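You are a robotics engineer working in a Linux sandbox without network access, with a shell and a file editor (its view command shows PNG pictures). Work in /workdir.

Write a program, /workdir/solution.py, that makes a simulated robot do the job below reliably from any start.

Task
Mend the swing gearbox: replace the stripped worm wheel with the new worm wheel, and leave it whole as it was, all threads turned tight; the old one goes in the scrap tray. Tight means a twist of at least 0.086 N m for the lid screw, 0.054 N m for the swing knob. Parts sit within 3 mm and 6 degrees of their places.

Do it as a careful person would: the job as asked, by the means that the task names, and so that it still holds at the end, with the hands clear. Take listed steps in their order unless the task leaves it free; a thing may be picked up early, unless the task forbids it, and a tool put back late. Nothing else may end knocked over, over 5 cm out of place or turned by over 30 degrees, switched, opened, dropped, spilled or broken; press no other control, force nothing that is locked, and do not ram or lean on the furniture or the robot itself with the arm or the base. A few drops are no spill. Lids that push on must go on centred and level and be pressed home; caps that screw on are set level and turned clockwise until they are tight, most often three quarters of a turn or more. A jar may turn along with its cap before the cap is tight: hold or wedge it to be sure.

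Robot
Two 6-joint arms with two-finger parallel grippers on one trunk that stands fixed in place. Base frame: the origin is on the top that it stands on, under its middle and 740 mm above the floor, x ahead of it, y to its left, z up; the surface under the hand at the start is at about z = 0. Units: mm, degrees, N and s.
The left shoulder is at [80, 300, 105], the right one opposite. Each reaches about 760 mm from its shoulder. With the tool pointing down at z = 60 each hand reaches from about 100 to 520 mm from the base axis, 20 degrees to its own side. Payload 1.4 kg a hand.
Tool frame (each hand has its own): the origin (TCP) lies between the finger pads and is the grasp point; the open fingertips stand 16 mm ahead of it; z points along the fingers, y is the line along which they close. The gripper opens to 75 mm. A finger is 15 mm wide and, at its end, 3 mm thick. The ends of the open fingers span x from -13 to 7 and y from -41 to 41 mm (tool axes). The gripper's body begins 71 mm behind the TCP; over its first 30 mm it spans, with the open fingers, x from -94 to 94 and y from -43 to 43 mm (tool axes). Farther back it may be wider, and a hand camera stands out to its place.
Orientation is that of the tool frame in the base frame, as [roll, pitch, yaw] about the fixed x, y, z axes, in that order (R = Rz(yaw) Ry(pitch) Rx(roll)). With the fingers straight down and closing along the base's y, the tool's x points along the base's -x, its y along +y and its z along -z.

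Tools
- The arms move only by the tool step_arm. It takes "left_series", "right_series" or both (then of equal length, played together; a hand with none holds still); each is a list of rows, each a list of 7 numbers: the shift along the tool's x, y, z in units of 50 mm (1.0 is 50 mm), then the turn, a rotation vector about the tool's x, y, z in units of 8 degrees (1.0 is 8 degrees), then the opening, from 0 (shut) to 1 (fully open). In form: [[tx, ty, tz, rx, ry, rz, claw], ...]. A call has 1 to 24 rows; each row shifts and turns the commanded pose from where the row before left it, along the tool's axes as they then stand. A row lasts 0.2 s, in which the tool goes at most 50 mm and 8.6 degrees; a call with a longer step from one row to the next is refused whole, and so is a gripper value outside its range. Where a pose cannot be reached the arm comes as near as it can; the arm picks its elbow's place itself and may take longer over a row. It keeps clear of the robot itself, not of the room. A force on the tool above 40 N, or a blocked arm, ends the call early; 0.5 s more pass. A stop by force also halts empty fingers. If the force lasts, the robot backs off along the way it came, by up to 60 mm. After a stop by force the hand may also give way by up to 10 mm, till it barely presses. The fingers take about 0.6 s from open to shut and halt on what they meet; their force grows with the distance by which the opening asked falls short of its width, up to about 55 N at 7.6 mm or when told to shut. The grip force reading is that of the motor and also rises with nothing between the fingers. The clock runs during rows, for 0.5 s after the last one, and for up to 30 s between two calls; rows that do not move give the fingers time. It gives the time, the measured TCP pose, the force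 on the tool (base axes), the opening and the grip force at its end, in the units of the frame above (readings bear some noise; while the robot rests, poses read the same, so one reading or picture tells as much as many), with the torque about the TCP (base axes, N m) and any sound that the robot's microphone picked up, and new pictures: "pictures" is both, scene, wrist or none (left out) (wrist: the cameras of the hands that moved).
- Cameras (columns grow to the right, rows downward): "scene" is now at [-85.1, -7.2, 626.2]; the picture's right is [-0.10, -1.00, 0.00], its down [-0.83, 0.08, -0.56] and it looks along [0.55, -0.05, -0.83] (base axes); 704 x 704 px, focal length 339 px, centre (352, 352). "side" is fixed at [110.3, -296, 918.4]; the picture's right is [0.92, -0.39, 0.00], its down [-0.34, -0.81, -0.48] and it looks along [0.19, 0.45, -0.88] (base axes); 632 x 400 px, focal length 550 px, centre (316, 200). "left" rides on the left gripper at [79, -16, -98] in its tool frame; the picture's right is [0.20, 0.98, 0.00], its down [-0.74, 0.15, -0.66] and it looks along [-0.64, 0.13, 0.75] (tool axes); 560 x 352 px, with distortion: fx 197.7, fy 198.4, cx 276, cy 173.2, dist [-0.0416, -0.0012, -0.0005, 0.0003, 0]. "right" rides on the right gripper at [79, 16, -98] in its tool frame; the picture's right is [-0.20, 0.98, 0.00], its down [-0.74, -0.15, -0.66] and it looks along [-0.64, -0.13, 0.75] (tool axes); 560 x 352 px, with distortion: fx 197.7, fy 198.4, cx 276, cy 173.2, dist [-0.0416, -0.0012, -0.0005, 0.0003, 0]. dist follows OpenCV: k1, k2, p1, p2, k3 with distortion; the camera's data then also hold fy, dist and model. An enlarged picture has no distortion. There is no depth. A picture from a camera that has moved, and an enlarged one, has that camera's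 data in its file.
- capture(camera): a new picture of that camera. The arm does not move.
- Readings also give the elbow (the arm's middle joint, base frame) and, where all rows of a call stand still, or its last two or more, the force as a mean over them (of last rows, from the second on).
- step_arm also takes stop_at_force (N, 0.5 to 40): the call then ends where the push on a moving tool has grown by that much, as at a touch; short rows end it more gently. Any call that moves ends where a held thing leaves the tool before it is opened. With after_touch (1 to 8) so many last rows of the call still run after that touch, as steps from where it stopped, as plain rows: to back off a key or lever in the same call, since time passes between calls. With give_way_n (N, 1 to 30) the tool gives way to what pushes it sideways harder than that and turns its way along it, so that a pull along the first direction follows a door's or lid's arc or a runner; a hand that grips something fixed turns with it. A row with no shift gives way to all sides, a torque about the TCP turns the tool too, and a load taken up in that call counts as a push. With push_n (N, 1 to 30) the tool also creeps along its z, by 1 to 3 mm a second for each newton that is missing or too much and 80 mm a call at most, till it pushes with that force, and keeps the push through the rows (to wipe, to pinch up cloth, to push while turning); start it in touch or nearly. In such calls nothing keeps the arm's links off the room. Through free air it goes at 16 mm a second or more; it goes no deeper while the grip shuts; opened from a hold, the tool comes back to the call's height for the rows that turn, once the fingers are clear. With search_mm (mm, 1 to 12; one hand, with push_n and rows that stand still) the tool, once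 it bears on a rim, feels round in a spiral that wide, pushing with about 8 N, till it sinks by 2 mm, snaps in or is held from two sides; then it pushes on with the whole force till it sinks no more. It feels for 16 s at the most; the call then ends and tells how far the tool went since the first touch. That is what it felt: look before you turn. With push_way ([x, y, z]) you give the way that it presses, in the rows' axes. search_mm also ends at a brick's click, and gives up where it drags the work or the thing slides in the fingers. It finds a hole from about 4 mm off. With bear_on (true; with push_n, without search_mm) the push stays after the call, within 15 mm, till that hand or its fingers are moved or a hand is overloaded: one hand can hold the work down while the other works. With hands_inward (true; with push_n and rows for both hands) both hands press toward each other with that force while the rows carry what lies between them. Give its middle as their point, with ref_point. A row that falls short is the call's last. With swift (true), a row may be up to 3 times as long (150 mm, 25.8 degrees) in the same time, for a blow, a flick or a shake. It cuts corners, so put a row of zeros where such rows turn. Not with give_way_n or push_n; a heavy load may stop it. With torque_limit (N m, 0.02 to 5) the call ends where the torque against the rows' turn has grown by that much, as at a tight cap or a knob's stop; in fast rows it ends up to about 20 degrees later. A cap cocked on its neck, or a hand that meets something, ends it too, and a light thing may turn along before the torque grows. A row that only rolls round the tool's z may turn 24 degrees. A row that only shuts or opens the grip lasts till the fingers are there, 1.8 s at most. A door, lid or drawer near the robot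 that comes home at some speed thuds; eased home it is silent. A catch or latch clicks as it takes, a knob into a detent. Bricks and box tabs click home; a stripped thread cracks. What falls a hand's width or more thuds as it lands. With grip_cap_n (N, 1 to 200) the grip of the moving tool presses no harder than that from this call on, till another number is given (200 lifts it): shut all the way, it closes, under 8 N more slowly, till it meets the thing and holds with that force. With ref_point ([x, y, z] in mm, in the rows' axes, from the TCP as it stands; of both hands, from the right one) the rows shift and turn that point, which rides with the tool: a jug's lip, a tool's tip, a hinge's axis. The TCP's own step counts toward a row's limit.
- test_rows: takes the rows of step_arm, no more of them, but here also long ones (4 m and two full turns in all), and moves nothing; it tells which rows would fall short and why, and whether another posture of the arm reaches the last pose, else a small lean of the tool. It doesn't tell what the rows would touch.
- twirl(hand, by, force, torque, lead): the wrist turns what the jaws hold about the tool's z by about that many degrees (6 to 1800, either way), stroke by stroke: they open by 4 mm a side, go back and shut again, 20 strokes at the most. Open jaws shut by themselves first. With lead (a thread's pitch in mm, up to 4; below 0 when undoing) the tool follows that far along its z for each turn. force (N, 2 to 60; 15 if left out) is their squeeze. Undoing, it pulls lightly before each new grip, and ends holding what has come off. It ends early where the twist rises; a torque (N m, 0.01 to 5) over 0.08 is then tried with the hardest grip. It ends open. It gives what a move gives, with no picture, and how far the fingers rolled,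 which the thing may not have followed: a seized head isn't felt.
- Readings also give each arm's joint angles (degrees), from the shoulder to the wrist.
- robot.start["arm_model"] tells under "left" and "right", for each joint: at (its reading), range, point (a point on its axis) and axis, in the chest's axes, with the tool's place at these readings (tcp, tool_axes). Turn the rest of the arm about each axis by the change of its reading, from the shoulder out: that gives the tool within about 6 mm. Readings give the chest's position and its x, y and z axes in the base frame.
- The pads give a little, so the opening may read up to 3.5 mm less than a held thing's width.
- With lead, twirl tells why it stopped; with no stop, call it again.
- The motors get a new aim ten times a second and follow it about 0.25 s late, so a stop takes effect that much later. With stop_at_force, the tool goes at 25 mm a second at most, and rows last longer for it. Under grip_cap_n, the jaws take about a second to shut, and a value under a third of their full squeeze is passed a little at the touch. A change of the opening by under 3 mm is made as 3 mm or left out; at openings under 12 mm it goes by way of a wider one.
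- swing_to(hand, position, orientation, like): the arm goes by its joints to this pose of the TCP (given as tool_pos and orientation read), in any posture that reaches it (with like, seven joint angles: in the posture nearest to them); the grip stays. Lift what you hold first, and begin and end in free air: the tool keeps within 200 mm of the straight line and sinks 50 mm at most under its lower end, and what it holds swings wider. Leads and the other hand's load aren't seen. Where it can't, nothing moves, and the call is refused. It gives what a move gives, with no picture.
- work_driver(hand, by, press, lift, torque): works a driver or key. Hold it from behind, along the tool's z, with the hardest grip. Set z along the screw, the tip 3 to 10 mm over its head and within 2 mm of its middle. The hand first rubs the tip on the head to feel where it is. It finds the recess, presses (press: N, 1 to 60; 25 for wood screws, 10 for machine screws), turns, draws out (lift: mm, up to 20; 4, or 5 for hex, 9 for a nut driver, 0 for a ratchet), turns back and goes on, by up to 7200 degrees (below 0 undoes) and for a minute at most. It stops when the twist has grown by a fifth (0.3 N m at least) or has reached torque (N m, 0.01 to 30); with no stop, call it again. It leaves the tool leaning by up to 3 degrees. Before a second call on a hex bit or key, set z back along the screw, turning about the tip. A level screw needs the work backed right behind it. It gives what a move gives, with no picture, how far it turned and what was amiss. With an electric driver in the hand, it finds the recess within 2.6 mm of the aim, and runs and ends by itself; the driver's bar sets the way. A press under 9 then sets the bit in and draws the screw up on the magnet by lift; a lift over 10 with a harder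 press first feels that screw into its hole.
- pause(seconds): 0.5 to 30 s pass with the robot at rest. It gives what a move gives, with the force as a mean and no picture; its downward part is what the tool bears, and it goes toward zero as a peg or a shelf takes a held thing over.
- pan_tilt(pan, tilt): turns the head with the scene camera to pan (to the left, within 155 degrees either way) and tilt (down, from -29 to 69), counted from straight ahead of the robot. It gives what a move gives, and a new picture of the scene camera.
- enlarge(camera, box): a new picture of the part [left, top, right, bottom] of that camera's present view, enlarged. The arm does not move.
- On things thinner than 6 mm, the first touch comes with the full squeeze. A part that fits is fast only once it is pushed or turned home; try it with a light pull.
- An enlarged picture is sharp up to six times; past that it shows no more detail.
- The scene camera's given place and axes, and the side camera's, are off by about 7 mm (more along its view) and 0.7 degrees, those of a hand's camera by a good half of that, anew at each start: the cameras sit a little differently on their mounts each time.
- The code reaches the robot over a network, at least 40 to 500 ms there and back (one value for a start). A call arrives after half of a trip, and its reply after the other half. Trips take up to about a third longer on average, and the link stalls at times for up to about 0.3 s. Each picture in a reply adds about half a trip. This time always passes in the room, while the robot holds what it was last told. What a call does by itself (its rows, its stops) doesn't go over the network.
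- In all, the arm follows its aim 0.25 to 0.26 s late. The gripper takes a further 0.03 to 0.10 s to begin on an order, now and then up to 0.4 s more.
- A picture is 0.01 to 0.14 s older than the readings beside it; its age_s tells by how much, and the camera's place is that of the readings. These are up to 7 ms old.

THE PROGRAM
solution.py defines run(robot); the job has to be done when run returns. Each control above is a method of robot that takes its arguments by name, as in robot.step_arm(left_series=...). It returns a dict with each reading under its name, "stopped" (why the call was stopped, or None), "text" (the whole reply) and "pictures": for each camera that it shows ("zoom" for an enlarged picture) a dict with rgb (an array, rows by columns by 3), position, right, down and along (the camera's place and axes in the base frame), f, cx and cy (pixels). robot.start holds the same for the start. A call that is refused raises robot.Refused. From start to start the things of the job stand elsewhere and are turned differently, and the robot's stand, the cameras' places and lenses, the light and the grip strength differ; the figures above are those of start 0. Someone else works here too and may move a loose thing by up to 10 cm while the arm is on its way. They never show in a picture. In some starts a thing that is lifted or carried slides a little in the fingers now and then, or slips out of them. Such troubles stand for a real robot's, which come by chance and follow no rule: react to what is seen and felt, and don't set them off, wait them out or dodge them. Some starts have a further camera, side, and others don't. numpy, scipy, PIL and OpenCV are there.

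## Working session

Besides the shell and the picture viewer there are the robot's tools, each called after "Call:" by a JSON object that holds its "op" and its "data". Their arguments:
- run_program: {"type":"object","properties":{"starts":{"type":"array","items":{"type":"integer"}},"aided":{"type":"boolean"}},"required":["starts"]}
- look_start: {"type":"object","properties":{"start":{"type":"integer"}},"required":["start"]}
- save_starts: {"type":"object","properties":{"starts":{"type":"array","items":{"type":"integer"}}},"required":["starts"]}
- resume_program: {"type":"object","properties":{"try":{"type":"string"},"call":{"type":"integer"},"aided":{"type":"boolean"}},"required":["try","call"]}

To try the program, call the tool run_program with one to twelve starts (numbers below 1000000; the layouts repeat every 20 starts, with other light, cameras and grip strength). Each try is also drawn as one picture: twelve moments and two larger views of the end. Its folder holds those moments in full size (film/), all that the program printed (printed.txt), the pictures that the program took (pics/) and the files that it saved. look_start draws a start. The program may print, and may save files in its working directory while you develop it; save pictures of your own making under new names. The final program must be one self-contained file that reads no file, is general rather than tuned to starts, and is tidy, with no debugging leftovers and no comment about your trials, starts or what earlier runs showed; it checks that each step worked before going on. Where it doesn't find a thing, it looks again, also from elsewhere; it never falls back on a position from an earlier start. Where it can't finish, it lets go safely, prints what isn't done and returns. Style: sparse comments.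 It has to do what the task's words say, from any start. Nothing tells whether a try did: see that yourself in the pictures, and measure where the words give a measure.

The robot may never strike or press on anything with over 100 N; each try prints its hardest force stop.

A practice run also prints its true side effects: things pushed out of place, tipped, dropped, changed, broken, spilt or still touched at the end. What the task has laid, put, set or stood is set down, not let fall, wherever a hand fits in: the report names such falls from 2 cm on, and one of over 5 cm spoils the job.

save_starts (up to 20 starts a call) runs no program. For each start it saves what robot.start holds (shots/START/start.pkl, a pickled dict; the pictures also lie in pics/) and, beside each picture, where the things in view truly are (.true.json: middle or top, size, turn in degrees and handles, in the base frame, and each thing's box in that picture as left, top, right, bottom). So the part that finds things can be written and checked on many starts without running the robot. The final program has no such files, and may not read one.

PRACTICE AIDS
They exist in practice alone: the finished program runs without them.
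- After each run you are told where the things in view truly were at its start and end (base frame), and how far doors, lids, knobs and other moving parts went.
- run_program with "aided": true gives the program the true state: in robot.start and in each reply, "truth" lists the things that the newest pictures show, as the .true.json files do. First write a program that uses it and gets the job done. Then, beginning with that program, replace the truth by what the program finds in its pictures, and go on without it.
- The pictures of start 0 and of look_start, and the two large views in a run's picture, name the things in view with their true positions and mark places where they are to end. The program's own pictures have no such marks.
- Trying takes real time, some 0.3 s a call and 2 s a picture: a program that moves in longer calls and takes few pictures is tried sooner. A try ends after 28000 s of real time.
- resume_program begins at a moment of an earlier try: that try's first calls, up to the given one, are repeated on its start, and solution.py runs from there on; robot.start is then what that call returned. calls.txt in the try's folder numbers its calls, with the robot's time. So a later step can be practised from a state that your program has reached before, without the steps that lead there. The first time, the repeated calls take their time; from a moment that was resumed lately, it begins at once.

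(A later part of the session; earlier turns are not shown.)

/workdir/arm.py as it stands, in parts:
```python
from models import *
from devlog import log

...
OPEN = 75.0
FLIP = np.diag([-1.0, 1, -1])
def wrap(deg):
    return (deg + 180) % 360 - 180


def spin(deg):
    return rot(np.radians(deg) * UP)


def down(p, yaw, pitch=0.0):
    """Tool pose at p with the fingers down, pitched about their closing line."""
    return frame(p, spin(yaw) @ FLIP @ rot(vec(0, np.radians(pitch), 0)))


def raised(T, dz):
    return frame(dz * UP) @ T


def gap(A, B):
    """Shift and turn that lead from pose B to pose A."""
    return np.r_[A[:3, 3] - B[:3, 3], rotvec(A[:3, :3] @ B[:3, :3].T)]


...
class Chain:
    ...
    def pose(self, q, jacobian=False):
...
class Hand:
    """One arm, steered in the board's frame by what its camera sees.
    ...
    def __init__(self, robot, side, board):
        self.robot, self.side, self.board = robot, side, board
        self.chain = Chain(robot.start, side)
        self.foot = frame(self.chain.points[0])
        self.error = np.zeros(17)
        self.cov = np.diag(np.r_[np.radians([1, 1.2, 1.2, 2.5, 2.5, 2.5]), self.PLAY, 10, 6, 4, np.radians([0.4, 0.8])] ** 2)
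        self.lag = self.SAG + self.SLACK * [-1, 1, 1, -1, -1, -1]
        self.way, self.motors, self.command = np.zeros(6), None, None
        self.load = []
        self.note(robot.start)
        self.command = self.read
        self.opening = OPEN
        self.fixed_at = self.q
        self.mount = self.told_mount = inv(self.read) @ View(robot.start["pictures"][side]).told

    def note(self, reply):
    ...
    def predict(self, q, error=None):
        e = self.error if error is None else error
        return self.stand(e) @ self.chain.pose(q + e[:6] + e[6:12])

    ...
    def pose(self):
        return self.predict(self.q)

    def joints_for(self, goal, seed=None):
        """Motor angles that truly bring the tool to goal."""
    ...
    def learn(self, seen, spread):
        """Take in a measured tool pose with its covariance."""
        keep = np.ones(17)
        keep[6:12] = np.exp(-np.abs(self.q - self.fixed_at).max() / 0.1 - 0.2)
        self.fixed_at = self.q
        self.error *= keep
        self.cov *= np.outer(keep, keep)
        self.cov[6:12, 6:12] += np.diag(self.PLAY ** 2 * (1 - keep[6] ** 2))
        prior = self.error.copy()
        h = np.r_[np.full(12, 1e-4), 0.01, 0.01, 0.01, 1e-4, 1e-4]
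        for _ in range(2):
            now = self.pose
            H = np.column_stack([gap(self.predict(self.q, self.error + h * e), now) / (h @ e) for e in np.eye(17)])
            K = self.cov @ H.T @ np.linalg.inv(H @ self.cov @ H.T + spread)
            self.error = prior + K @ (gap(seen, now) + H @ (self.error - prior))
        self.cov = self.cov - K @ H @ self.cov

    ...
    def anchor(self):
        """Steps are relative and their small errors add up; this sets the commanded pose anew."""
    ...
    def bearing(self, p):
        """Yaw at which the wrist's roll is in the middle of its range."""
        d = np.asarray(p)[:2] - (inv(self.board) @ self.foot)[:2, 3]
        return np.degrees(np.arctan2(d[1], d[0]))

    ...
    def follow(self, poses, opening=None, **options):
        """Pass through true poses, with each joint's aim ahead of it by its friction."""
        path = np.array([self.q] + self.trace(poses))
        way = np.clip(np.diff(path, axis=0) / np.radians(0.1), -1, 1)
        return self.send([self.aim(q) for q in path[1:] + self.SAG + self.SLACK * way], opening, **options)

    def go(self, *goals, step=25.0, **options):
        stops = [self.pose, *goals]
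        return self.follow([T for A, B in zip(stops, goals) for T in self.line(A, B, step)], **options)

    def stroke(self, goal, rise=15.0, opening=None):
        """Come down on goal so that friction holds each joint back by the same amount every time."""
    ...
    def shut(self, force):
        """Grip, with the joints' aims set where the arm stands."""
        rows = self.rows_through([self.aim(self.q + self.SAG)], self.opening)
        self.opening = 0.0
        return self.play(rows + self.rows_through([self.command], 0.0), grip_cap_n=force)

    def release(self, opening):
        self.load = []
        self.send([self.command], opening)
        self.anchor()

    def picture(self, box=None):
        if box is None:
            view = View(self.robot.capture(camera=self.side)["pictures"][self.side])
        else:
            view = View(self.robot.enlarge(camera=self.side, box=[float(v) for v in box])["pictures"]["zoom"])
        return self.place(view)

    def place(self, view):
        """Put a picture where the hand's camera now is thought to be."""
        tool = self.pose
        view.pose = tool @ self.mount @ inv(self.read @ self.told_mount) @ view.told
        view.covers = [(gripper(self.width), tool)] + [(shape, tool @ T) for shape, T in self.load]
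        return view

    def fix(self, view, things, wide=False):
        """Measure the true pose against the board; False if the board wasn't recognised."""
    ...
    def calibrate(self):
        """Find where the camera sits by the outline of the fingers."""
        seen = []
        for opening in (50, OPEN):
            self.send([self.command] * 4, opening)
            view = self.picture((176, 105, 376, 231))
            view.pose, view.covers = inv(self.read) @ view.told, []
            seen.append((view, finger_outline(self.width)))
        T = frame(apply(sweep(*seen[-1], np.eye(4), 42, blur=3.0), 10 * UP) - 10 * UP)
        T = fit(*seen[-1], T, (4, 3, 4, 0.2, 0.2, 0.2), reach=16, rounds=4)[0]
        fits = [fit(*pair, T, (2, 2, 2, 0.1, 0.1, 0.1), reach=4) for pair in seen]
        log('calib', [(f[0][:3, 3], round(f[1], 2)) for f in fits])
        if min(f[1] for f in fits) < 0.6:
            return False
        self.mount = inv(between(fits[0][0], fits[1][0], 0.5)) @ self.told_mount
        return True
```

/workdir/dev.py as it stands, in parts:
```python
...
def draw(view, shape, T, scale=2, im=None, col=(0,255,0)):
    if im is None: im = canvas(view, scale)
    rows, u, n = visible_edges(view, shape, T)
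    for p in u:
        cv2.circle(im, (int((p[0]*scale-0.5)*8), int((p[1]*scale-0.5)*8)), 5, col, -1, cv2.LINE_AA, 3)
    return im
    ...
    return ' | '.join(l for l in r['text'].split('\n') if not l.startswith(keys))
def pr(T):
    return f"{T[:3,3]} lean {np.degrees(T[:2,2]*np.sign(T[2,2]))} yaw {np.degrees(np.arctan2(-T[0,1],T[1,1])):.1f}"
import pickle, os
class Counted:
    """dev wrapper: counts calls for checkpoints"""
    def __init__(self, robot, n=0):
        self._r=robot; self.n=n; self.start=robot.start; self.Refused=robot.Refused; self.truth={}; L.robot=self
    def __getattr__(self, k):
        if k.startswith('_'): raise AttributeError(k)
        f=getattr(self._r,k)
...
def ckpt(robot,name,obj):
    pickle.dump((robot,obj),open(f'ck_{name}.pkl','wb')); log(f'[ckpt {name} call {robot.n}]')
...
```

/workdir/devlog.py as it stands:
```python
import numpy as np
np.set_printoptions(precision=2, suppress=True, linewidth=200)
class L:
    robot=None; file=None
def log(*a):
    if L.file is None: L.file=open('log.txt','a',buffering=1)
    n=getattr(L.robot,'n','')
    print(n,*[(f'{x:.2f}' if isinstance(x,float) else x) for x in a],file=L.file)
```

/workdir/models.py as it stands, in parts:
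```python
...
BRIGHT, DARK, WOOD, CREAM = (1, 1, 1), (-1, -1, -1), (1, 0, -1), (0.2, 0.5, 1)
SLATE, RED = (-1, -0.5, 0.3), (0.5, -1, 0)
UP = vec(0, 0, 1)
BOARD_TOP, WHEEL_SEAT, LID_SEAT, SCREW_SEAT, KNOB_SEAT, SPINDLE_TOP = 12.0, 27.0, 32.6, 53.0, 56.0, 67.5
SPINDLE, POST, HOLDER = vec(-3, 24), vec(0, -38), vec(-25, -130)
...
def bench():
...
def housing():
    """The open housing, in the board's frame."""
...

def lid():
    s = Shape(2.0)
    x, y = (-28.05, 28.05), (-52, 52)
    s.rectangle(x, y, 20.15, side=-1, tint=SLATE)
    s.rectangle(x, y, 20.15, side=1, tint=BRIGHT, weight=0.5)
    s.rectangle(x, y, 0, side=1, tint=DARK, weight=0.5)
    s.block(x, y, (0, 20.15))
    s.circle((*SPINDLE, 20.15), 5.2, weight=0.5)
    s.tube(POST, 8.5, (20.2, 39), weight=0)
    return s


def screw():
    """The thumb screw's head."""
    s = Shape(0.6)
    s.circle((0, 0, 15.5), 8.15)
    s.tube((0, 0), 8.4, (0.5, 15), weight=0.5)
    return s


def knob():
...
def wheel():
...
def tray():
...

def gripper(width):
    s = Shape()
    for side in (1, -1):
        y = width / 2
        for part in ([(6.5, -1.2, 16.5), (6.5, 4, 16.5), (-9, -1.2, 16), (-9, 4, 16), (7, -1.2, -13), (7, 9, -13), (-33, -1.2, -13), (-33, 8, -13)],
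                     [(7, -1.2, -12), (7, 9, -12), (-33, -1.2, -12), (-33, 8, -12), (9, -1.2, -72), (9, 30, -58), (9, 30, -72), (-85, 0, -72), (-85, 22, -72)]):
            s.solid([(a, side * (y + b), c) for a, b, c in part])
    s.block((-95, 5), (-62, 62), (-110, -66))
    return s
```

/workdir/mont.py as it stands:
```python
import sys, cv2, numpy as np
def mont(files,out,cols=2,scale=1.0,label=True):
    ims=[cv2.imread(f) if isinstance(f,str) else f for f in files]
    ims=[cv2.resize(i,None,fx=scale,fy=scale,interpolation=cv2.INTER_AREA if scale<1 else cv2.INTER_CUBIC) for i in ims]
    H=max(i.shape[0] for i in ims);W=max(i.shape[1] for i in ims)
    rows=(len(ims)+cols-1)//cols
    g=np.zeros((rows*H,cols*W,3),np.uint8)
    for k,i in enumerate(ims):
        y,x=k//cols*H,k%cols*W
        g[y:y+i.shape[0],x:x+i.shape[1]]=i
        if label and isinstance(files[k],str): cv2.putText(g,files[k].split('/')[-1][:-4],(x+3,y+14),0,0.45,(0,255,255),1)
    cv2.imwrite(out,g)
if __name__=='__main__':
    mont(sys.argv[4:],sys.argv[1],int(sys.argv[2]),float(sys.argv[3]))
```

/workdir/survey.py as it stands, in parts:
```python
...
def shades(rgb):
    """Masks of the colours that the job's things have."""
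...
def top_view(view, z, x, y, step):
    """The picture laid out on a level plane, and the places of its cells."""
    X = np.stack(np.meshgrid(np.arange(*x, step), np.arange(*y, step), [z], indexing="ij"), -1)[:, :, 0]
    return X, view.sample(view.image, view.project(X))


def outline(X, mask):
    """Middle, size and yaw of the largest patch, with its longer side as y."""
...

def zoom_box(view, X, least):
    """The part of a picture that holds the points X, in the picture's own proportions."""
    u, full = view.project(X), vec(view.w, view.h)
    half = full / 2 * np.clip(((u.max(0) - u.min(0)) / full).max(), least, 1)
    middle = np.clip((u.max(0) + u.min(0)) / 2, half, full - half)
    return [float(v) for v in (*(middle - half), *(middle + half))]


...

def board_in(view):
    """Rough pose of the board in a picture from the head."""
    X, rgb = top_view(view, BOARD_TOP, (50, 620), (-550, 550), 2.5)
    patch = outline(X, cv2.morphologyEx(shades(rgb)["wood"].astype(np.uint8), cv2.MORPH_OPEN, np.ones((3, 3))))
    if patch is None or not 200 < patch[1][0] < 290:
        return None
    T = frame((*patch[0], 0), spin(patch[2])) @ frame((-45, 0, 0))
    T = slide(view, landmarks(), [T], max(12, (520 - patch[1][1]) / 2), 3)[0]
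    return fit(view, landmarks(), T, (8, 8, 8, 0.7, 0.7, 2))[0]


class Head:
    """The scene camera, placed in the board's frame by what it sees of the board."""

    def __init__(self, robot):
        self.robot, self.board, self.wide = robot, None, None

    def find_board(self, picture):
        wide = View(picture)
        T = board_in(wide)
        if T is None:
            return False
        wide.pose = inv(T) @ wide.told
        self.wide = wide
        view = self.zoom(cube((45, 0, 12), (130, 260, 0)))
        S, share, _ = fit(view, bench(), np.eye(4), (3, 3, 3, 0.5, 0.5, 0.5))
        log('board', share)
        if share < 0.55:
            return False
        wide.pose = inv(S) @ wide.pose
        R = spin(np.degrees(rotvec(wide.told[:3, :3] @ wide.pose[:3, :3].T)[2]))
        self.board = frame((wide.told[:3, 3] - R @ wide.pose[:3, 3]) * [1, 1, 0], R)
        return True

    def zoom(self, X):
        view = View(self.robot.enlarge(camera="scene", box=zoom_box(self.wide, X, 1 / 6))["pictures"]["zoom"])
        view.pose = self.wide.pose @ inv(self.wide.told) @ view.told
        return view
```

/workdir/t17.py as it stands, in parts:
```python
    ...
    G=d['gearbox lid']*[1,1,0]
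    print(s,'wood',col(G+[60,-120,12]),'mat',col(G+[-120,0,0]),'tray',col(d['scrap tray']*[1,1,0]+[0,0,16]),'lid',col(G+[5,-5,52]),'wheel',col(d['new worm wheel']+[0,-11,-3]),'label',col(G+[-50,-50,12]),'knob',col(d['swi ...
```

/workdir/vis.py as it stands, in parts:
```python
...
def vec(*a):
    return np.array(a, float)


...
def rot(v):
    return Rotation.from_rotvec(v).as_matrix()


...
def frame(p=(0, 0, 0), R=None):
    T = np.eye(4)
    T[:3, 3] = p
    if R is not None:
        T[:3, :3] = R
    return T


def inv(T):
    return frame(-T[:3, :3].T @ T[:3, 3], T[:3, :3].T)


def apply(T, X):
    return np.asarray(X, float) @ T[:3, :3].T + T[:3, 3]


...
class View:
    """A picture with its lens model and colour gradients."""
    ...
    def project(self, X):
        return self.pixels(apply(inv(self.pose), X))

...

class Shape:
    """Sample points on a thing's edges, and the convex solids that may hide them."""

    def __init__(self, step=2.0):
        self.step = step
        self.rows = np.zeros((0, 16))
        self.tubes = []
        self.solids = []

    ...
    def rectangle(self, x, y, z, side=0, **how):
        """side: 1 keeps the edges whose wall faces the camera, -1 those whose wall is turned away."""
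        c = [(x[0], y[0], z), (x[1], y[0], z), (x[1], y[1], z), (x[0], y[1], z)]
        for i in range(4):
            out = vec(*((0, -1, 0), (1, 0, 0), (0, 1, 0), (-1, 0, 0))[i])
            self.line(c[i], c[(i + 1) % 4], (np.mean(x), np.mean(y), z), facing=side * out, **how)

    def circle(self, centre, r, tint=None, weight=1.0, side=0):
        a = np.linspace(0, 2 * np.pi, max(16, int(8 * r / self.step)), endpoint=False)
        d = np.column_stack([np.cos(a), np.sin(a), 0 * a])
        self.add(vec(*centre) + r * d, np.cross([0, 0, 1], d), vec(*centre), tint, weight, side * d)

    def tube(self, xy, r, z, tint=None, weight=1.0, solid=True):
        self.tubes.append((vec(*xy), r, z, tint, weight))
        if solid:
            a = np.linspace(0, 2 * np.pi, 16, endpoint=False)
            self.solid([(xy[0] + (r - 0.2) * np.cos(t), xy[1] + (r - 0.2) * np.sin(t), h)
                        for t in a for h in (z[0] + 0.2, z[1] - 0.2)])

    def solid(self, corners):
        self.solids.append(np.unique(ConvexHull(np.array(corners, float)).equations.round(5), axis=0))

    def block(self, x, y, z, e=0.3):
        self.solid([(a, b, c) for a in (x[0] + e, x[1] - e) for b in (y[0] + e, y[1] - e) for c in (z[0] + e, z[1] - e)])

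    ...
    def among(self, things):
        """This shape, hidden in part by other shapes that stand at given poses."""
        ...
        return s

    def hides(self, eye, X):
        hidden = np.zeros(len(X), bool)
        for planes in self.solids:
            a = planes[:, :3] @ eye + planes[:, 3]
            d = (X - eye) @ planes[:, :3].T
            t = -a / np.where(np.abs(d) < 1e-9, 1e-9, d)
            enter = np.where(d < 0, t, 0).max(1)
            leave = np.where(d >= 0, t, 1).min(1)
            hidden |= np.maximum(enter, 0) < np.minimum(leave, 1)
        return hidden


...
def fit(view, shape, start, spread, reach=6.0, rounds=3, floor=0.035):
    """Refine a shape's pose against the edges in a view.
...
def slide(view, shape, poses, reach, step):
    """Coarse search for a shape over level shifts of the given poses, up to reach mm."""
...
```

View /workdir/pics/a.png

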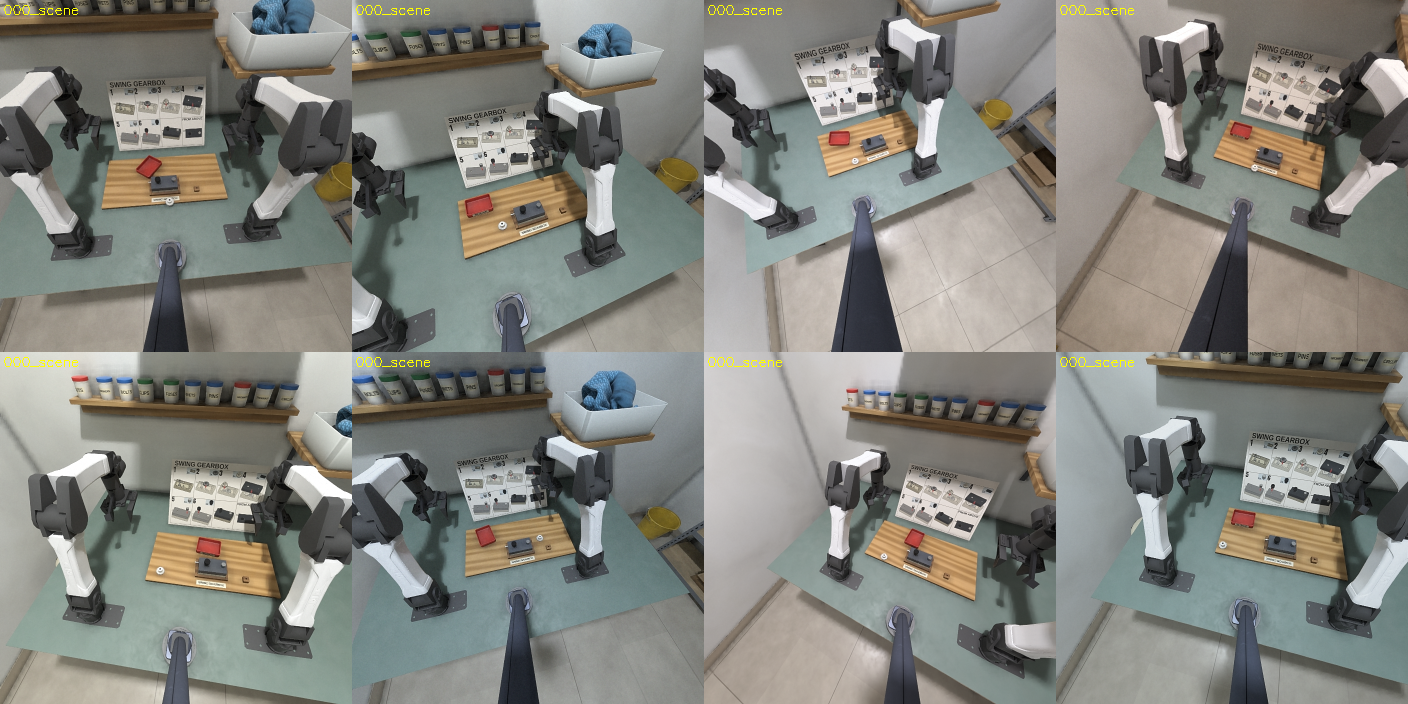

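```bash
cd /workdir && python3 - <<'E'
s=open('models.py').read()
old=s[s.index("def lid():"):s.index("def screw():")]
new='''def lid():
    """The lid with the screw riding in it; its x runs from the screw to the spindle's hole."""
    s = Shape(2.0)
    x, y = (-52, 52), (-28.05, 28.05)
    s.rectangle(x, y, 20.15, side=-1, tint=SLATE)
    s.rectangle(x, y, 20.15, side=1, tint=BRIGHT, weight=0.5)
    s.rectangle(x, y, 0, side=1, tint=DARK, weight=0.5)
    s.block(x, y, (0, 20.15))
    s.circle((SPINDLE[1], -SPINDLE[0], 20.15), 5.2, weight=0.5)
    s.tube((POST[1], 0), 8.5, (20.2, 39), weight=0)
    return s


'''
s=s.replace(old,new)
old=s[s.index("def gripper(width):"):]
new='''def finger_sections(width, side):
    """Corners of a finger at its tip, its knee and its root."""
    sections = [(16.5, 6.5, -9, 4), (-12.5, 7, -33, 9), (-66, 9, -85, 30)]
    return np.array([[(x, side * (width / 2 + y), z) for x in (front, back) for y in (-1.2, thick)]
                     for z, front, back, thick in sections])


def gripper(width):
    s = Shape()
    for side in (1, -1):
        tip, knee, root = finger_sections(width, side)
        s.solid([*tip, *knee])
        s.solid([*knee, *root])
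    s.block((-95, 5), (-62, 62), (-110, -66))
    return s


def finger_points(width):
    rings = [ring for side in (1, -1) for tip, knee, root in [finger_sections(width, side)]
             for ring in (*np.linspace(tip, knee, 4), *np.linspace(knee, root, 5))]
    return np.vstack([np.linspace(ring[:2], ring[2:], 4).reshape(-1, 3) for ring in rings])
'''
s=s.replace(old,new)
open('models.py','w').write(s)

s=open('vis.py').read()
s=s.replace('''    def hides(self, eye, X):''','''    def distance(self, X):
        """Roughly how far each point lies outside the solids."""
        return np.min([(X @ planes[:, :3].T + planes[:, 3]).max(-1) for planes in self.solids], 0)

    def hides(self, eye, X):''')
s=s.replace('''class Shape:''','''def zoom_box(view, X):
    """The part of a picture that holds the points X, in the picture's own proportions."""
    u, full = view.project(X), vec(view.w, view.h)
    half = full / 2 * np.clip(((u.max(0) - u.min(0)) / full).max(), 1 / 6, 1)
    middle = np.clip((u.max(0) + u.min(0)) / 2, half, full - half)
    return [float(v) for v in (*(middle - half), *(middle + half))]


def cube(p, half):
    return np.asarray(p) + np.array([(a, b, c) for a in (-1, 1) for b in (-1, 1) for c in (-1, 1)]) * half


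class Shape:''')
open('vis.py','w').write(s)

s=open('survey.py').read()
s=s.replace(s[s.index("def zoom_box"):s.index("def board_in")],'').replace("zoom_box(self.wide, X, 1 / 6)","zoom_box(self.wide, X)")
s=s.replace('''class Head:''','''def patches(view, colour, z, radius, hidden):
    """Middles of the patches of a colour and about that radius, best first."""
    step = 2.0
    X, rgb = top_view(view, z, (-190, 240), (-380, 380), step)
    mask = (shades(rgb)[colour] & (hidden.distance(X) > 0)).astype(np.float32)
    r = np.hypot(*np.ogrid[-50:51, -50:51]) * step
    disc, ring = r < radius, (r > 1.25 * radius) & (r < 1.25 * radius + 8)
    score = cv2.filter2D(mask, -1, disc / disc.sum() - 0.8 * ring / ring.sum())
    found = []
    while len(found) < 4 and score.max() > 0.2:
        p = X.reshape(-1, 3)[score.argmax()]
        near = np.linalg.norm(X - p, axis=2) < 2 * radius
        found.append((p, outline(X, near & (mask > 0))))
        score[near] = 0
    return found


class Head:''')
open('survey.py','w').write(s)

s=open('arm.py').read()
s=s.replace('''        self.mount = self.told_mount = inv(self.read) @ View(robot.start["pictures"][side]).told
''','''        self.lens = View(robot.start["pictures"][side])
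        self.mount = self.told_mount = inv(self.read) @ self.lens.told
        self.ready = False
''')
s=s.replace('''            view = View(self.robot.enlarge(camera=self.side, box=[float(v) for v in box])["pictures"]["zoom"])
        return self.place(view)
''','''            view = View(self.robot.enlarge(camera=self.side, box=box)["pictures"]["zoom"])
        return self.place(view)

    def close_up(self, X):
        self.lens.pose = self.pose @ self.mount
        return self.picture(zoom_box(self.lens, X))
''').replace("self.picture((176, 105, 376, 231))","self.picture([176, 105, 376, 231])")
s=s.replace("self.PLAY, 10, 6, 4,","self.PLAY, 10, 10, 4,")
s=s.replace('''        prior = self.error.copy()
''','''        self.cov[12:14, 12:14] += 0.03 * np.eye(2)
        prior = self.error.copy()
''')
open('arm.py','w').write(s)
E
cat > job.py <<'E'
from survey import *


class Trouble(Exception):
    """A step went wrong in a way that a new look may mend."""


class Part:
    """A thing of the job: its looks, how it is gripped, and where it stands in the board's frame."""

    def __init__(self, name, shape, colour, half, width=0.0, grip=(0, 0, 0), force=25.0, pitch=0.0, strokes=0):
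        self.name, self.shape, self.colour, self.half = name, shape, colour, vec(*half)
        self.width, self.grip, self.force = width, vec(*grip), force
        self.pitch, self.strokes = pitch, strokes
        self.round = half[0] == half[1]
        self.pose = None

    def corners(self, T, margin=0.0):
        if self.round:
            return cube(apply(T, self.half[2] * UP), 0.8 * self.half + margin * vec(1, 1, 0))
        return apply(T, cube(self.half[2] * UP, self.half + margin * vec(1, 1, 0)))


def yaw_of(T):
    return np.degrees(np.arctan2(T[1, 0] - T[0, 1], T[0, 0] + T[1, 1]))


def tilt_of(T):
    return np.degrees(np.arccos(np.clip(T[2, 2], -1, 1)))


class Cell:
    """The two hands, the head, and what is known of the things on the board."""

    def __init__(self, robot):
        self.robot, self.head = robot, Head(robot)
        self.knob = Part("swing knob", knob(), "black", (11.2, 11.2, 13), 21.8, (0, 0, 29), 25, 0.95, 12)
        self.screw = Part("lid screw", screw(), None, (8.4, 8.4, 7.8), 15.7, (0, 0, 20), 25, 0.8, 9)
        self.lid = Part("lid", lid(), "slate", (52, 28, 10), 55.5, (-6, 0, 21), 30)
        self.old = Part("stripped worm wheel", wheel(), "wood", (16, 16, 10.4), 17.3, (0, 0, 27))
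        self.new = Part("new worm wheel", wheel(), "white", (16, 16, 10.4), 17.3, (0, 0, 27))
        self.tray = Part("scrap tray", tray(), "red", (50, 37.5, 11))
        self.parts = [self.knob, self.screw, self.lid, self.old, self.new, self.tray]
        self.box = np.eye(4)
        self.hands, self.hand, self.held, self.grasp = {}, None, None, None

    def seat(self, part):
        if part is self.lid:
            return self.box @ frame(LID_SEAT * UP, spin(90))
        if part is self.screw:
            return self.box @ frame((*POST, SCREW_SEAT))
        return self.box @ frame((*SPINDLE, KNOB_SEAT if part is self.knob else WHEEL_SEAT))

    def things(self, *but):
        return [(p.shape, p.pose) for p in self.parts if p.pose is not None and p not in but]

    def obstacles(self, *but):
        return bench().among(self.things(*but) + [(housing(), self.box)])

    def begin(self):
        if not self.head.find_board(self.robot.start["pictures"]["scene"]):
            raise Trouble("the board isn't in sight")
        self.hands = {side: Hand(self.robot, side, self.head.board) for side in ("left", "right")}
        for part in (self.knob, self.lid):
            part.pose = self.seat(part)
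        for part in (self.tray, self.new):
            self.spot(part)

    def spot(self, part):
        """Find a loose thing with the head's camera."""
        part.pose = None
        view = self.head.zoom(cube((25, 0, 12), (200, 370, 0)))
        for p, patch in patches(view, part.colour, BOARD_TOP + 1.3 * part.half[2], part.half[1], self.obstacles()):
            near = self.head.zoom(cube(p, part.half + 20))
            near.covers = self.things()
            yaws = [0] if part.round else patch[2] + 90 + vec(-6, 0, 6)
            T = slide(near, part.shape, [frame((*p[:2], BOARD_TOP), spin(a)) for a in yaws], 12, 1.5)[0]
            T, share, _ = fit(near, part.shape, T, (3, 3, 0.3, 0.3, 0.3, 0.1 if part.round else 4))
            log('spot', part.name, pr(T), share)
            if share > 0.55:
                part.pose = T
                return
        raise Trouble("the %s isn't in sight" % part.name)

    def rest(self):
        hand = self.hand
        if hand is not None:
            home = inv(hand.board) @ down((260, 340 if hand.side == "left" else -340, 150), 0)
            self.travel(home)
            self.hand = None

    def use(self, side):
        if self.hand is self.hands[side]:
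            return
        self.rest()
        hand = self.hand = self.hands[side]
        sign = 1 if side == "left" else -1
        for p in ((-20, 150, 140), (-50, 110, 160), (20, 180, 130), (-30, 60, 170)):
            if hand.ready:
                return
            p = vec(*p) * (1, sign, 1)
            hand.go(raised(hand.pose, max(0, p[2] - hand.pose[2, 3])), down(p, hand.bearing(p)))
            view = hand.picture()
            calibrated = hand.calibrate()
            hand.ready = calibrated and hand.fix(hand.picture(), self.things(), wide=True)
            log('ready', hand.ready, pr(hand.pose), getattr(hand, 'share', None))
        if not hand.ready:
            raise Trouble("the %s hand's camera doesn't recognise the board" % side)

    def sight(self):
        """Measure the hand's true pose."""
        view = self.hand.picture()
        before = self.hand.pose  # dev
        seen = self.hand.fix(view, self.things()) or self.hand.fix(view, self.things(), wide=True)
        log('  fix', self.hand.share, gap(self.hand.pose, before)[:3], pr(self.hand.pose))
        return view if seen else None

    def look(self, part, reach=3.0, rise=0.3):
        """Measure where a standing thing is, with the hand's camera."""
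        view = self.hand.close_up(part.corners(part.pose, reach + 2))
        view.covers += self.things(part)
        step = 3.5 * np.linalg.norm(view.pose[:3, 3] - part.pose[:3, 3]) / view.f[0]
        T = slide(view, part.shape, [part.pose], reach, step)[0]
        T, share, _ = fit(view, part.shape, T, (1.5, 1.5, rise, 0.3, 0.3, 0.1 if part.round else 2))
        log('  look', part.name, pr(T), share)
        keep(view, part.shape, T, part.name)  # dev
        if share < 0.55:
            raise Trouble("the %s isn't where it was" % part.name)
        part.pose = T

    def travel(self, goal, opening=None):
        """Go to goal over everything that stands on the board."""
        hand, start = self.hand, self.hand.pose
        hang = 16 if self.held is None else self.grasp[2, 3]
        top = hang + max([SPINDLE_TOP + 5] + [p.pose[2, 3] + 2 * p.half[2] for p in self.parts if p.pose is not None]) + 8
        stops = [raised(T, top - T[2, 3]) for T in (start, goal) if T[2, 3] < top - 2]
        stop = hand.go(*stops, goal, opening=opening)
        if stop:
            raise Trouble("the arm was stopped: " + stop)

    def align(self, goal, tolerance=0.5, rise=10.0, opening=None):
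        hand = self.hand
        for _ in range(6):
            hand.stroke(goal, rise, opening)
            self.sight()
            miss = gap(goal, hand.pose)
            log('  align', miss[:3], np.degrees(miss[3:]))
            if np.linalg.norm(miss[:2]) < tolerance and abs(miss[2]) < 1.5:
                return

    def grip_pose(self, part, yaw):
        return down(apply(part.pose, part.grip), yaw)

    def best_yaw(self, part, opening):
        hand, room = self.hand, self.obstacles(part)
        mid = hand.bearing(part.pose[:3, 3])
        rolls = np.arange(-90, 91, 15) if part.round else wrap(yaw_of(part.pose) - mid + vec(0, 180))

        def cost(roll):
            goal = self.grip_pose(part, mid + roll)
            lean = sum(np.linalg.norm(gap(T, hand.predict(hand.joints_for(T)))[3:]) for T in (goal, raised(goal, 35)))
            tight = max(0, 7 - room.distance(apply(goal, finger_points(opening))).min())
            return tight + np.degrees(lean) + abs(roll) / 90
        return mid + min(rolls, key=cost)

    def take(self, part, yaw=None):
        """Grip a standing part."""
        hand, opening = self.hand, min(part.width + 18, OPEN)
        yaw = self.best_yaw(part, opening) if yaw is None else yaw
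        self.travel(raised(self.grip_pose(part, yaw), 32), opening)
        hand.anchor()
        self.sight()
        self.look(part, 8)
        for _ in range(4):
            if not part.round:
                yaw += wrap(2 * (yaw_of(part.pose) - yaw)) / 2
            hand.stroke(self.grip_pose(part, yaw), 15)
            self.sight()
            self.look(part)
            miss = gap(self.grip_pose(part, yaw), hand.pose)
            log('  take', miss[:3], np.degrees(miss[3:]))
            if np.linalg.norm(miss[:2]) < 0.8 and abs(miss[2]) < 1.5:
                break
        self.clasp(part)

    def clasp(self, part, force=None):
        hand = self.hand
        hand.shut(force or part.force)
        log('  clasp', part.name, hand.width, pr(hand.pose))
        if abs(hand.width - part.width) > 2.5:
            hand.release(min(part.width + 18, OPEN))
            raise Trouble("the grip missed the " + part.name)
        T = inv(hand.pose) @ part.pose
        turned = 180 * (not part.round and T[0, 0] > 0)
        self.grasp = frame(T[:3, 3] * (1, 0, 1), rot((0, np.arctan2(-T[0, 2], -T[2, 2]), 0)) @ FLIP @ spin(turned))
        self.held, part.pose = part, None
        hand.load = [(part.shape, self.grasp)]

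    def let_go(self):
        hand, part = self.hand, self.held
        T = hand.pose @ self.grasp
        part.pose, self.held = frame(T[:3, 3], spin(yaw_of(T))), None
        hand.release(min(part.width + 18, OPEN))

    def check_grasp(self):
        """See how the held part sits in the fingers."""
        hand, part = self.hand, self.held
        if abs(hand.width - part.width) > 2.5:
            raise Trouble("the %s has left the fingers" % part.name)
        view = hand.close_up(part.corners(hand.pose @ self.grasp, 4))
        view.covers = view.covers[:1]
        T, share, _ = fit(view, part.shape, hand.pose @ self.grasp, (1, 0.3, 0.5, 0.3, 1, 0.3), reach=8)
        G = inv(hand.pose) @ T
        log('  grasp', part.name, share, gap(G, self.grasp)[:3], np.degrees(gap(G, self.grasp)[3:]), G[:3, 3])
        keep(view, part.shape, T, 'held ' + part.name)  # dev
        return G

    def box_lift(self, view, xy):
        """How far the gearbox has risen at xy."""
        shape, T = (housing(), self.box) if self.lid.pose is None or self.lid.pose[2, 3] < 20 else (self.lid.shape, self.seat(self.lid))
        view.covers += self.things(self.lid)
        S, share, _ = fit(view, shape, T, (0.7, 0.7, 3, 2, 2, 0.7), reach=8)
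        p = vec(*xy, LID_SEAT)
        lift = apply(S @ inv(T), p)[2] - p[2]
        log('  box', lift, share, pr(S))
        return lift

    def turn(self, centre, by, dz=0.0, **options):
        """Turn the tool about an upright axis."""
        hand, C = self.hand, frame((*centre[:2], 0))
        T, n = hand.pose, int(np.ceil(abs(by) / 7.6))
        return hand.follow([C @ frame(dz * t * UP, spin(by * t)) @ inv(C) @ T for t in np.arange(1, n + 1) / n], **options)

    def regrip(self, part, yaw, force=None):
        self.let_go()
        goal = self.grip_pose(part, yaw)
        self.hand.go(raised(goal, 8))
        self.hand.stroke(goal, 6)
        self.clasp(part, force)
E
python3 - <<'E'
s=open('/workdir/devlog.py').read()
if 'def keep' not in s:
    s+='''
def pr(T):
    return f"{T[:3,3]} lean {np.degrees(T[:2,2]*np.sign(T[2,2]))} yaw {np.degrees(np.arctan2(-T[0,1],T[1,1])):.1f}"
def keep(view,shape,T,name):
    import dev, cv2, os, pickle
    os.makedirs('fit',exist_ok=True); n=getattr(L.robot,'n',0); name=name.replace(' ','_')
    cv2.imwrite(f'fit/{n:04d}_{name}.jpg',dev.draw(view,shape,T,1))
    pickle.dump((view.pose,view.covers,T),open(f'fit/{n:04d}_{name}.pkl','wb'))
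'''
open('/workdir/devlog.py','w').write(s)
s=open('/workdir/arm.py').read()
open('/workdir/arm.py','w').write(s.replace("from devlog import log","from devlog import log, pr, keep"))
s=open('/workdir/dev.py').read()
s+='''
def truth(c,*names):
    """true places, relative to the true board"""
    h=c.hand; T={t['name']:t for t in c.robot.capture(camera='scene')['truth']}
    T.update({t['name']:t for t in c.robot.capture(camera=h.side)['truth']} if h else {})
    G=np.array(T['gearbox board']['centre'])-[45,0,13]
    log('TRUTH',*[f"{n[-9:]} {np.array(t['centre'])-G} y{t['yaw']:.0f} t{t['tilt']};" for n,t in T.items() if 'centre' in t and any(k in n for k in names)])
def ft(h):
    r=h.reply; s=h.side
    return f"w {h.width} F {r[s+'_contact_force']} T {r[s+'_ft_torque']}"
'''
open('/workdir/dev.py','w').write(s)
E
sed -i 's/        keep = np.ones(17)/        kept = np.ones(17)/; s/keep\[6:12\]/kept[6:12]/; s/self.error \*= keep/self.error *= kept/; s/np.outer(keep, keep)/np.outer(kept, kept)/; s/keep\[6\] \*\* 2/kept[6] ** 2/' arm.py
cat > solution.py <<'E'
import sys
sys.path.insert(0,'/workdir')
from job import *
from dev import *
def run(real):
    robot=Counted(real); c=Cell(robot); c.begin(); c.use('right'); h=c.hand
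    truth(c,'new','tray')
    k=c.knob; b=h.bearing(k.pose[:3,3])
    c.travel(down((0,-20,125),b)); c.sight(); c.look(c.lid); c.box=c.lid.pose@inv(c.seat(c.lid)); k.pose=c.seat(k)
    c.take(k,b-90)
    for i in range(14):
        ctr=(h.pose@c.grasp)[:3,3]
        c.turn(ctr,180,k.pitch/2); log('turn',i,pr(h.pose),ft(h))
        if i>=10:
            T=h.pose; h.go(raised(T,6),step=2); v=c.sight(); c.box_lift(v,SPINDLE); c.check_grasp(); truth(c,'knob','housing')
            ckpt(robot,f'k{i}',c)
            if c.box_lift(v,SPINDLE)<1.5: break
            h.go(T,step=2)
        c.let_go(); k.pose=raised(c.seat(k),(i+1)*k.pitch/2)
        goal=c.grip_pose(k,b-90); h.go(raised(goal,8)); h.stroke(goal,6); log('miss',gap(goal,h.pose)[:3])
        c.clasp(k)
    h.go(raised(h.pose,14),step=3); v=c.sight(); c.box_lift(v,SPINDLE); c.check_grasp(); truth(c,'knob','housing')
    ckpt(robot,'knob_off',c)
E
```

```text
(no output)
```

Call:
{"op": "run_program", "data": {"starts": [7], "aided": true}}

```text
start 7: the program ran to its end; ended at 272 s after 141 calls; force stops 0; side effects: gb knob is still touched; picture: runs/025_start7/film.png
truly, at the start (base frame, mm): new worm wheel middle [192.0, 71.0, 23.0], turned -81.0 degrees; gearbox lid middle [220.0, -95.0, 43.0], turned -90.0 degrees; lid screw middle [220.0, -133.0, 55.0], turned -90.0 degrees; swing knob middle [217.0, -71.0, 69.0], turned -90.0 degrees; scrap top [325.0, -19.0, 16.0], turned -46.0 degrees; gearbox leaflet middle [545.0, -95.0, 133.0], turned -90.0 degrees; gearbox board middle [265.0, -95.0, 13.0], turned -90.0 degrees; gearbox housing middle [220.0, -88.0, 40.0], turned -90.0 degrees; scrap tray middle [325.0, -19.0, 23.0], turned -46.0 degrees
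truly, at the end (base frame, mm): new worm wheel middle [192.0, 71.0, 23.0], turned -80.0 degrees; gearbox lid middle [220.0, -95.0, 43.0], turned -90.0 degrees; lid screw middle [220.0, -133.0, 55.0], turned -90.0 degrees; swing knob middle [217.0, -70.0, 92.0], turned 84.0 degrees; stripped worm wheel middle [217.0, -71.0, 37.0], turned -90.0 degrees; scrap top [325.0, -19.0, 16.0], turned -46.0 degrees; gearbox housing middle [220.0, -88.0, 40.0], turned -90.0 degrees; gearbox board middle [265.0, -95.0, 13.0], turned -90.0 degrees; scrap tray middle [325.0, -19.0, 23.0], turned -46.0 degrees; gearbox leaflet middle [545.0, -95.0, 133.0], turned -90.0 degrees
```

```bash
cd /workdir && cut -c1-190 runs/025_start7/log.txt
```

```text
1 board 0.89
3 spot scrap tray [105.58  73.16  11.86] lean [0.44 0.49] yaw 133.5 0.68
5 spot new worm wheel [-28.12 166.06  12.  ] lean [ 0.13 -0.07] yaw -0.0 0.78
11 calib [(array([-3.27,  2.83,  1.13]), 0.97), (array([-3.27,  2.83,  1.3 ]), 0.95)]
12 ready True [ -25.61 -148.33  141.79] lean [-5.03 -1.65] yaw 16.8 0.98
14 TRUTH orm wheel [-28. 166.  23.] y-81 t0; crap tray [105.  76.  23.] y-46 t0;
16   fix 0.89 [-2.11  2.98 -4.27] [ -3.9  -18.57 119.74] lean [0.27 0.76] yaw 54.9
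17   look lid [ 0.07 -0.09 32.69] lean [0.2  0.04] yaw 90.0 0.63
20   fix 0.91 [-0.66  1.   -0.09] [ -2.7   24.84 117.47] lean [-0.57 -0.22] yaw -34.1
21   look swing knob [-3.01 23.88 55.93] lean [ 0.09 -0.04] yaw -0.0 0.59
23   fix 0.92 [ 1.7  -0.64 -0.24] [-1.89 22.68 84.12] lean [-0.4   0.12] yaw -35.3
24   look swing knob [-2.78 24.11 55.67] lean [ 0.11 -0.19] yaw -0.0 0.63
24   take [-0.83  1.34  0.55] [0.12 0.4  0.39]
27   fix 0.92 [-1.31  0.78 -0.1 ] [-2.2  24.39 84.72] lean [0.33 0.02] yaw -34.7
28   look swing knob [-2.76 23.76 55.63] lean [ 0.02 -0.16] yaw -0.0 0.66
28   take [-0.55 -0.71 -0.09] [ 0.02 -0.33 -0.22]
31   fix 0.92 [ 1.4  -1.3  -0.01] [-2.29 23.93 84.34] lean [-0.46 -0.26] yaw -34.9
32   look swing knob [-2.88 23.92 55.49] lean [-0.04 -0.14] yaw -0.0 0.64
32   take [-0.6  -0.07  0.15] [-0.26  0.46 -0.03]
33   clasp swing knob 22.00 [-2.19 24.02 84.38] lean [-0.52 -0.34] yaw -34.9
35 turn 0 [-2.81 25.39 84.93] lean [ 0.13 -0.13] yaw 143.6 w 21.9 F [1.4, 3.8, 1.0] T [0.11, -0.07, -0.06]
39 miss [-0.44  0.49 -1.52]
40   clasp swing knob 21.90 [-2.19 23.32 87.38] lean [-0.06  0.19] yaw -35.0
42 turn 1 [-3.7  25.19 87.9 ] lean [-0.35 -0.45] yaw 143.8 w 21.9 F [3.6, 3.4, 2.7] T [-0.09, 0.03, -0.09]
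46 miss [0.69 0.24 1.1 ]
47   clasp swing knob 22.00 [-3.31 25.02 85.1 ] lean [-0.13  0.03] yaw -34.8
49 turn 2 [-1.65 24.89 85.47] lean [-0.02 -0.59] yaw 144.1 w 22.0 F [2.5, 4.4, 1.8] T [-0.04, -0.08, -0.07]
53 miss [-1.68  0.67 -0.89]
54   clasp swing knob 21.90 [-0.95 23.07 87.51] lean [-0.1  -0.07] yaw -35.1
56 turn 3 [-3.34 24.86 88.4 ] lean [-0.3  -0.05] yaw 143.5 w 21.9 F [3.8, 3.9, 0.9] T [0.07, -0.03, -0.13]
60 miss [ 1.54 -1.27 -0.06]
61   clasp swing knob 22.00 [-4.63 24.84 87.36] lean [ 0.06 -0.22] yaw -35.0
63 turn 4 [-1.19 23.57 87.77] lean [-0.08  0.05] yaw 143.8 w 22.0 F [3.3, 3.7, 0.7] T [0.06, -0.06, -0.08]
67 miss [-0.7   0.54  1.17]
68   clasp swing knob 22.00 [-2.83 23.94 86.45] lean [0.01 0.15] yaw -34.8
70 turn 5 [-2.68 24.86 86.67] lean [-0.37 -0.63] yaw 144.0 w 22.0 F [3.2, 4.8, 2.4] T [-0.05, 0.0, -0.11]
74 miss [-0.86  0.89 -1.13]
75   clasp swing knob 22.00 [-2.19 22.97 89.17] lean [ 0.04 -0.08] yaw -35.2
77 turn 6 [-3.24 24.67 89.82] lean [-0.45 -0.48] yaw 143.6 w 22.0 F [2.3, 4.3, 2.1] T [-0.05, 0.03, -0.05]
81 miss [ 0.18 -0.91  0.28]
82   clasp swing knob 22.00 [-2.99 24.44 87.  ] lean [0.05 0.06] yaw -34.6
84 turn 7 [-2.6  24.33 87.26] lean [-0.36 -0.44] yaw 144.1 w 22.0 F [3.4, 3.9, 1.6] T [0.03, 0.01, -0.09]
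88 miss [2.03 0.91 1.02]
89   clasp swing knob 22.00 [-3.03 23.9  87.76] lean [-0.61 -0.26] yaw -35.1
91 turn 8 [-1.31 24.11 88.74] lean [0.26 0.11] yaw 143.4 w 22.0 F [2.8, 4.2, 0.9] T [0.08, -0.04, -0.14]
95 miss [-0.47 -0.23  0.16]
96   clasp swing knob 22.00 [-2.77 23.87 89.29] lean [ 0.4  -0.02] yaw -34.9
98 turn 9 [-3.07 24.96 89.81] lean [-0.57 -0.23] yaw 143.9 w 22.0 F [2.5, 4.2, 1.9] T [0.01, -0.05, -0.03]
102 miss [-0.19  0.39 -0.4 ]
103   clasp swing knob 22.00 [-2.11 23.02 90.36] lean [-0.17  0.02] yaw -35.0
105 turn 10 [-3.67 24.86 91.  ] lean [-0.39 -0.28] yaw 144.3 w 22.0 F [3.1, 3.7, 0.7] T [0.0, -0.04, -0.05]
107   fix 0.85 [-0.97 -1.14  0.03] [-4.9  24.11 93.09] lean [-0.03  0.07] yaw 144.7
107   box 2.18 0.72 [-0.42  0.05 34.7 ] lean [-0.82 -0.51] yaw 89.8
108   grasp swing knob 0.90 [-0.39 -0.97  1.11] [ 0.03 -0.08 -0.  ] [ 0.82 -0.97 30.63]
110 TRUTH wing knob [-4. 24. 76.] y86 t0; x housing [-1.  7. 42.] y-90 t0;
110 [ckpt k10 call 110]
110   box 2.18 0.72 [-0.42  0.05 34.7 ] lean [-0.82 -0.51] yaw 89.8
115 miss [ 0.32 -1.88  0.71]
116   clasp swing knob 22.00 [-5.15 24.8  89.86] lean [0.35 0.17] yaw -35.0
118 turn 11 [-3.19 22.67 90.03] lean [-0.07 -0.11] yaw 143.8 w 22.0 F [2.8, 4.2, 1.4] T [0.03, -0.05, -0.09]
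120   fix 0.83 [ 0.23 -0.26  0.17] [-3.73 22.87 93.3 ] lean [-0.03 -0.06] yaw 144.7
120   box 2.72 0.67 [-0.27 -0.2  35.21] lean [-0.64 -0.53] yaw 89.4
121   grasp swing knob 0.22 [0.06 0.25 0.4 ] [ 0.08  0.23 -0.  ] [-2.42  0.25 28.94]
123 TRUTH wing knob [-3. 24. 77.] y-94 t0; x housing [ 0.  7. 43.] y-90 t0;
123 [ckpt k11 call 123]
123   box 2.72 0.67 [-0.27 -0.2  35.21] lean [-0.64 -0.53] yaw 89.4
128 miss [-1.42  1.8  -0.91]
129   clasp swing knob 22.00 [-1.94 21.97 91.76] lean [0.04 0.01] yaw -35.1
131 turn 12 [-4.68 24.2  92.57] lean [-0.21 -0.03] yaw 143.7 w 22.0 F [2.2, 4.6, 1.1] T [0.03, -0.07, -0.05]
133   fix 0.85 [-1.01  0.61 -0.16] [-4.79 25.03 97.  ] lean [0.   0.08] yaw 144.6
133   box -0.50 0.77 [-0.16 -0.03 31.9 ] lean [-0.96 -0.79] yaw 89.7
134   grasp swing knob 0.88 [-0.25 -1.03  0.64] [ 0.01  0.07 -0.  ] [ 1.6  -1.03 30.62]
136 TRUTH wing knob [-3. 25. 80.] y84 t0; x housing [ 0.  7. 40.] y-90 t0;
136 [ckpt k12 call 136]
136   box -0.50 0.77 [-0.16 -0.03 31.9 ] lean [-0.96 -0.79] yaw 89.7
138   fix 0.85 [ 0.05 -0.11  0.01] [ -4.86  24.27 108.85] lean [0.07 0.4 ] yaw 144.6
138   box -0.05 0.73 [-0.25  0.   32.3 ] lean [-0.56 -0.88] yaw 89.8
139   grasp swing knob 0.85 [-0.6  -1.37  0.84] [-0.01 -0.05 -0.  ] [ 1.25 -1.37 30.81]
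141 TRUTH wing knob [-3. 25. 92.] y84 t0; x housing [ 0.  7. 40.] y-90 t0;
141 [ckpt knob_off call 141]
```

```bash
cd /workdir && ls runs/025_start7/fit/*.jpg && python3 mont.py pics/a.png 3 1.0 runs/025_start7/fit/{0017*,0021*,0032*,0108*,0121*,0139*}.jpg
```

```text
runs/025_start7/fit/0017_lid.jpg
runs/025_start7/fit/0021_swing_knob.jpg
runs/025_start7/fit/0024_swing_knob.jpg
runs/025_start7/fit/0028_swing_knob.jpg
runs/025_start7/fit/0032_swing_knob.jpg
runs/025_start7/fit/0108_held_swing_knob.jpg
runs/025_start7/fit/0121_held_swing_knob.jpg
runs/025_start7/fit/0134_held_swing_knob.jpg
runs/025_start7/fit/0139_held_swing_knob.jpg
```

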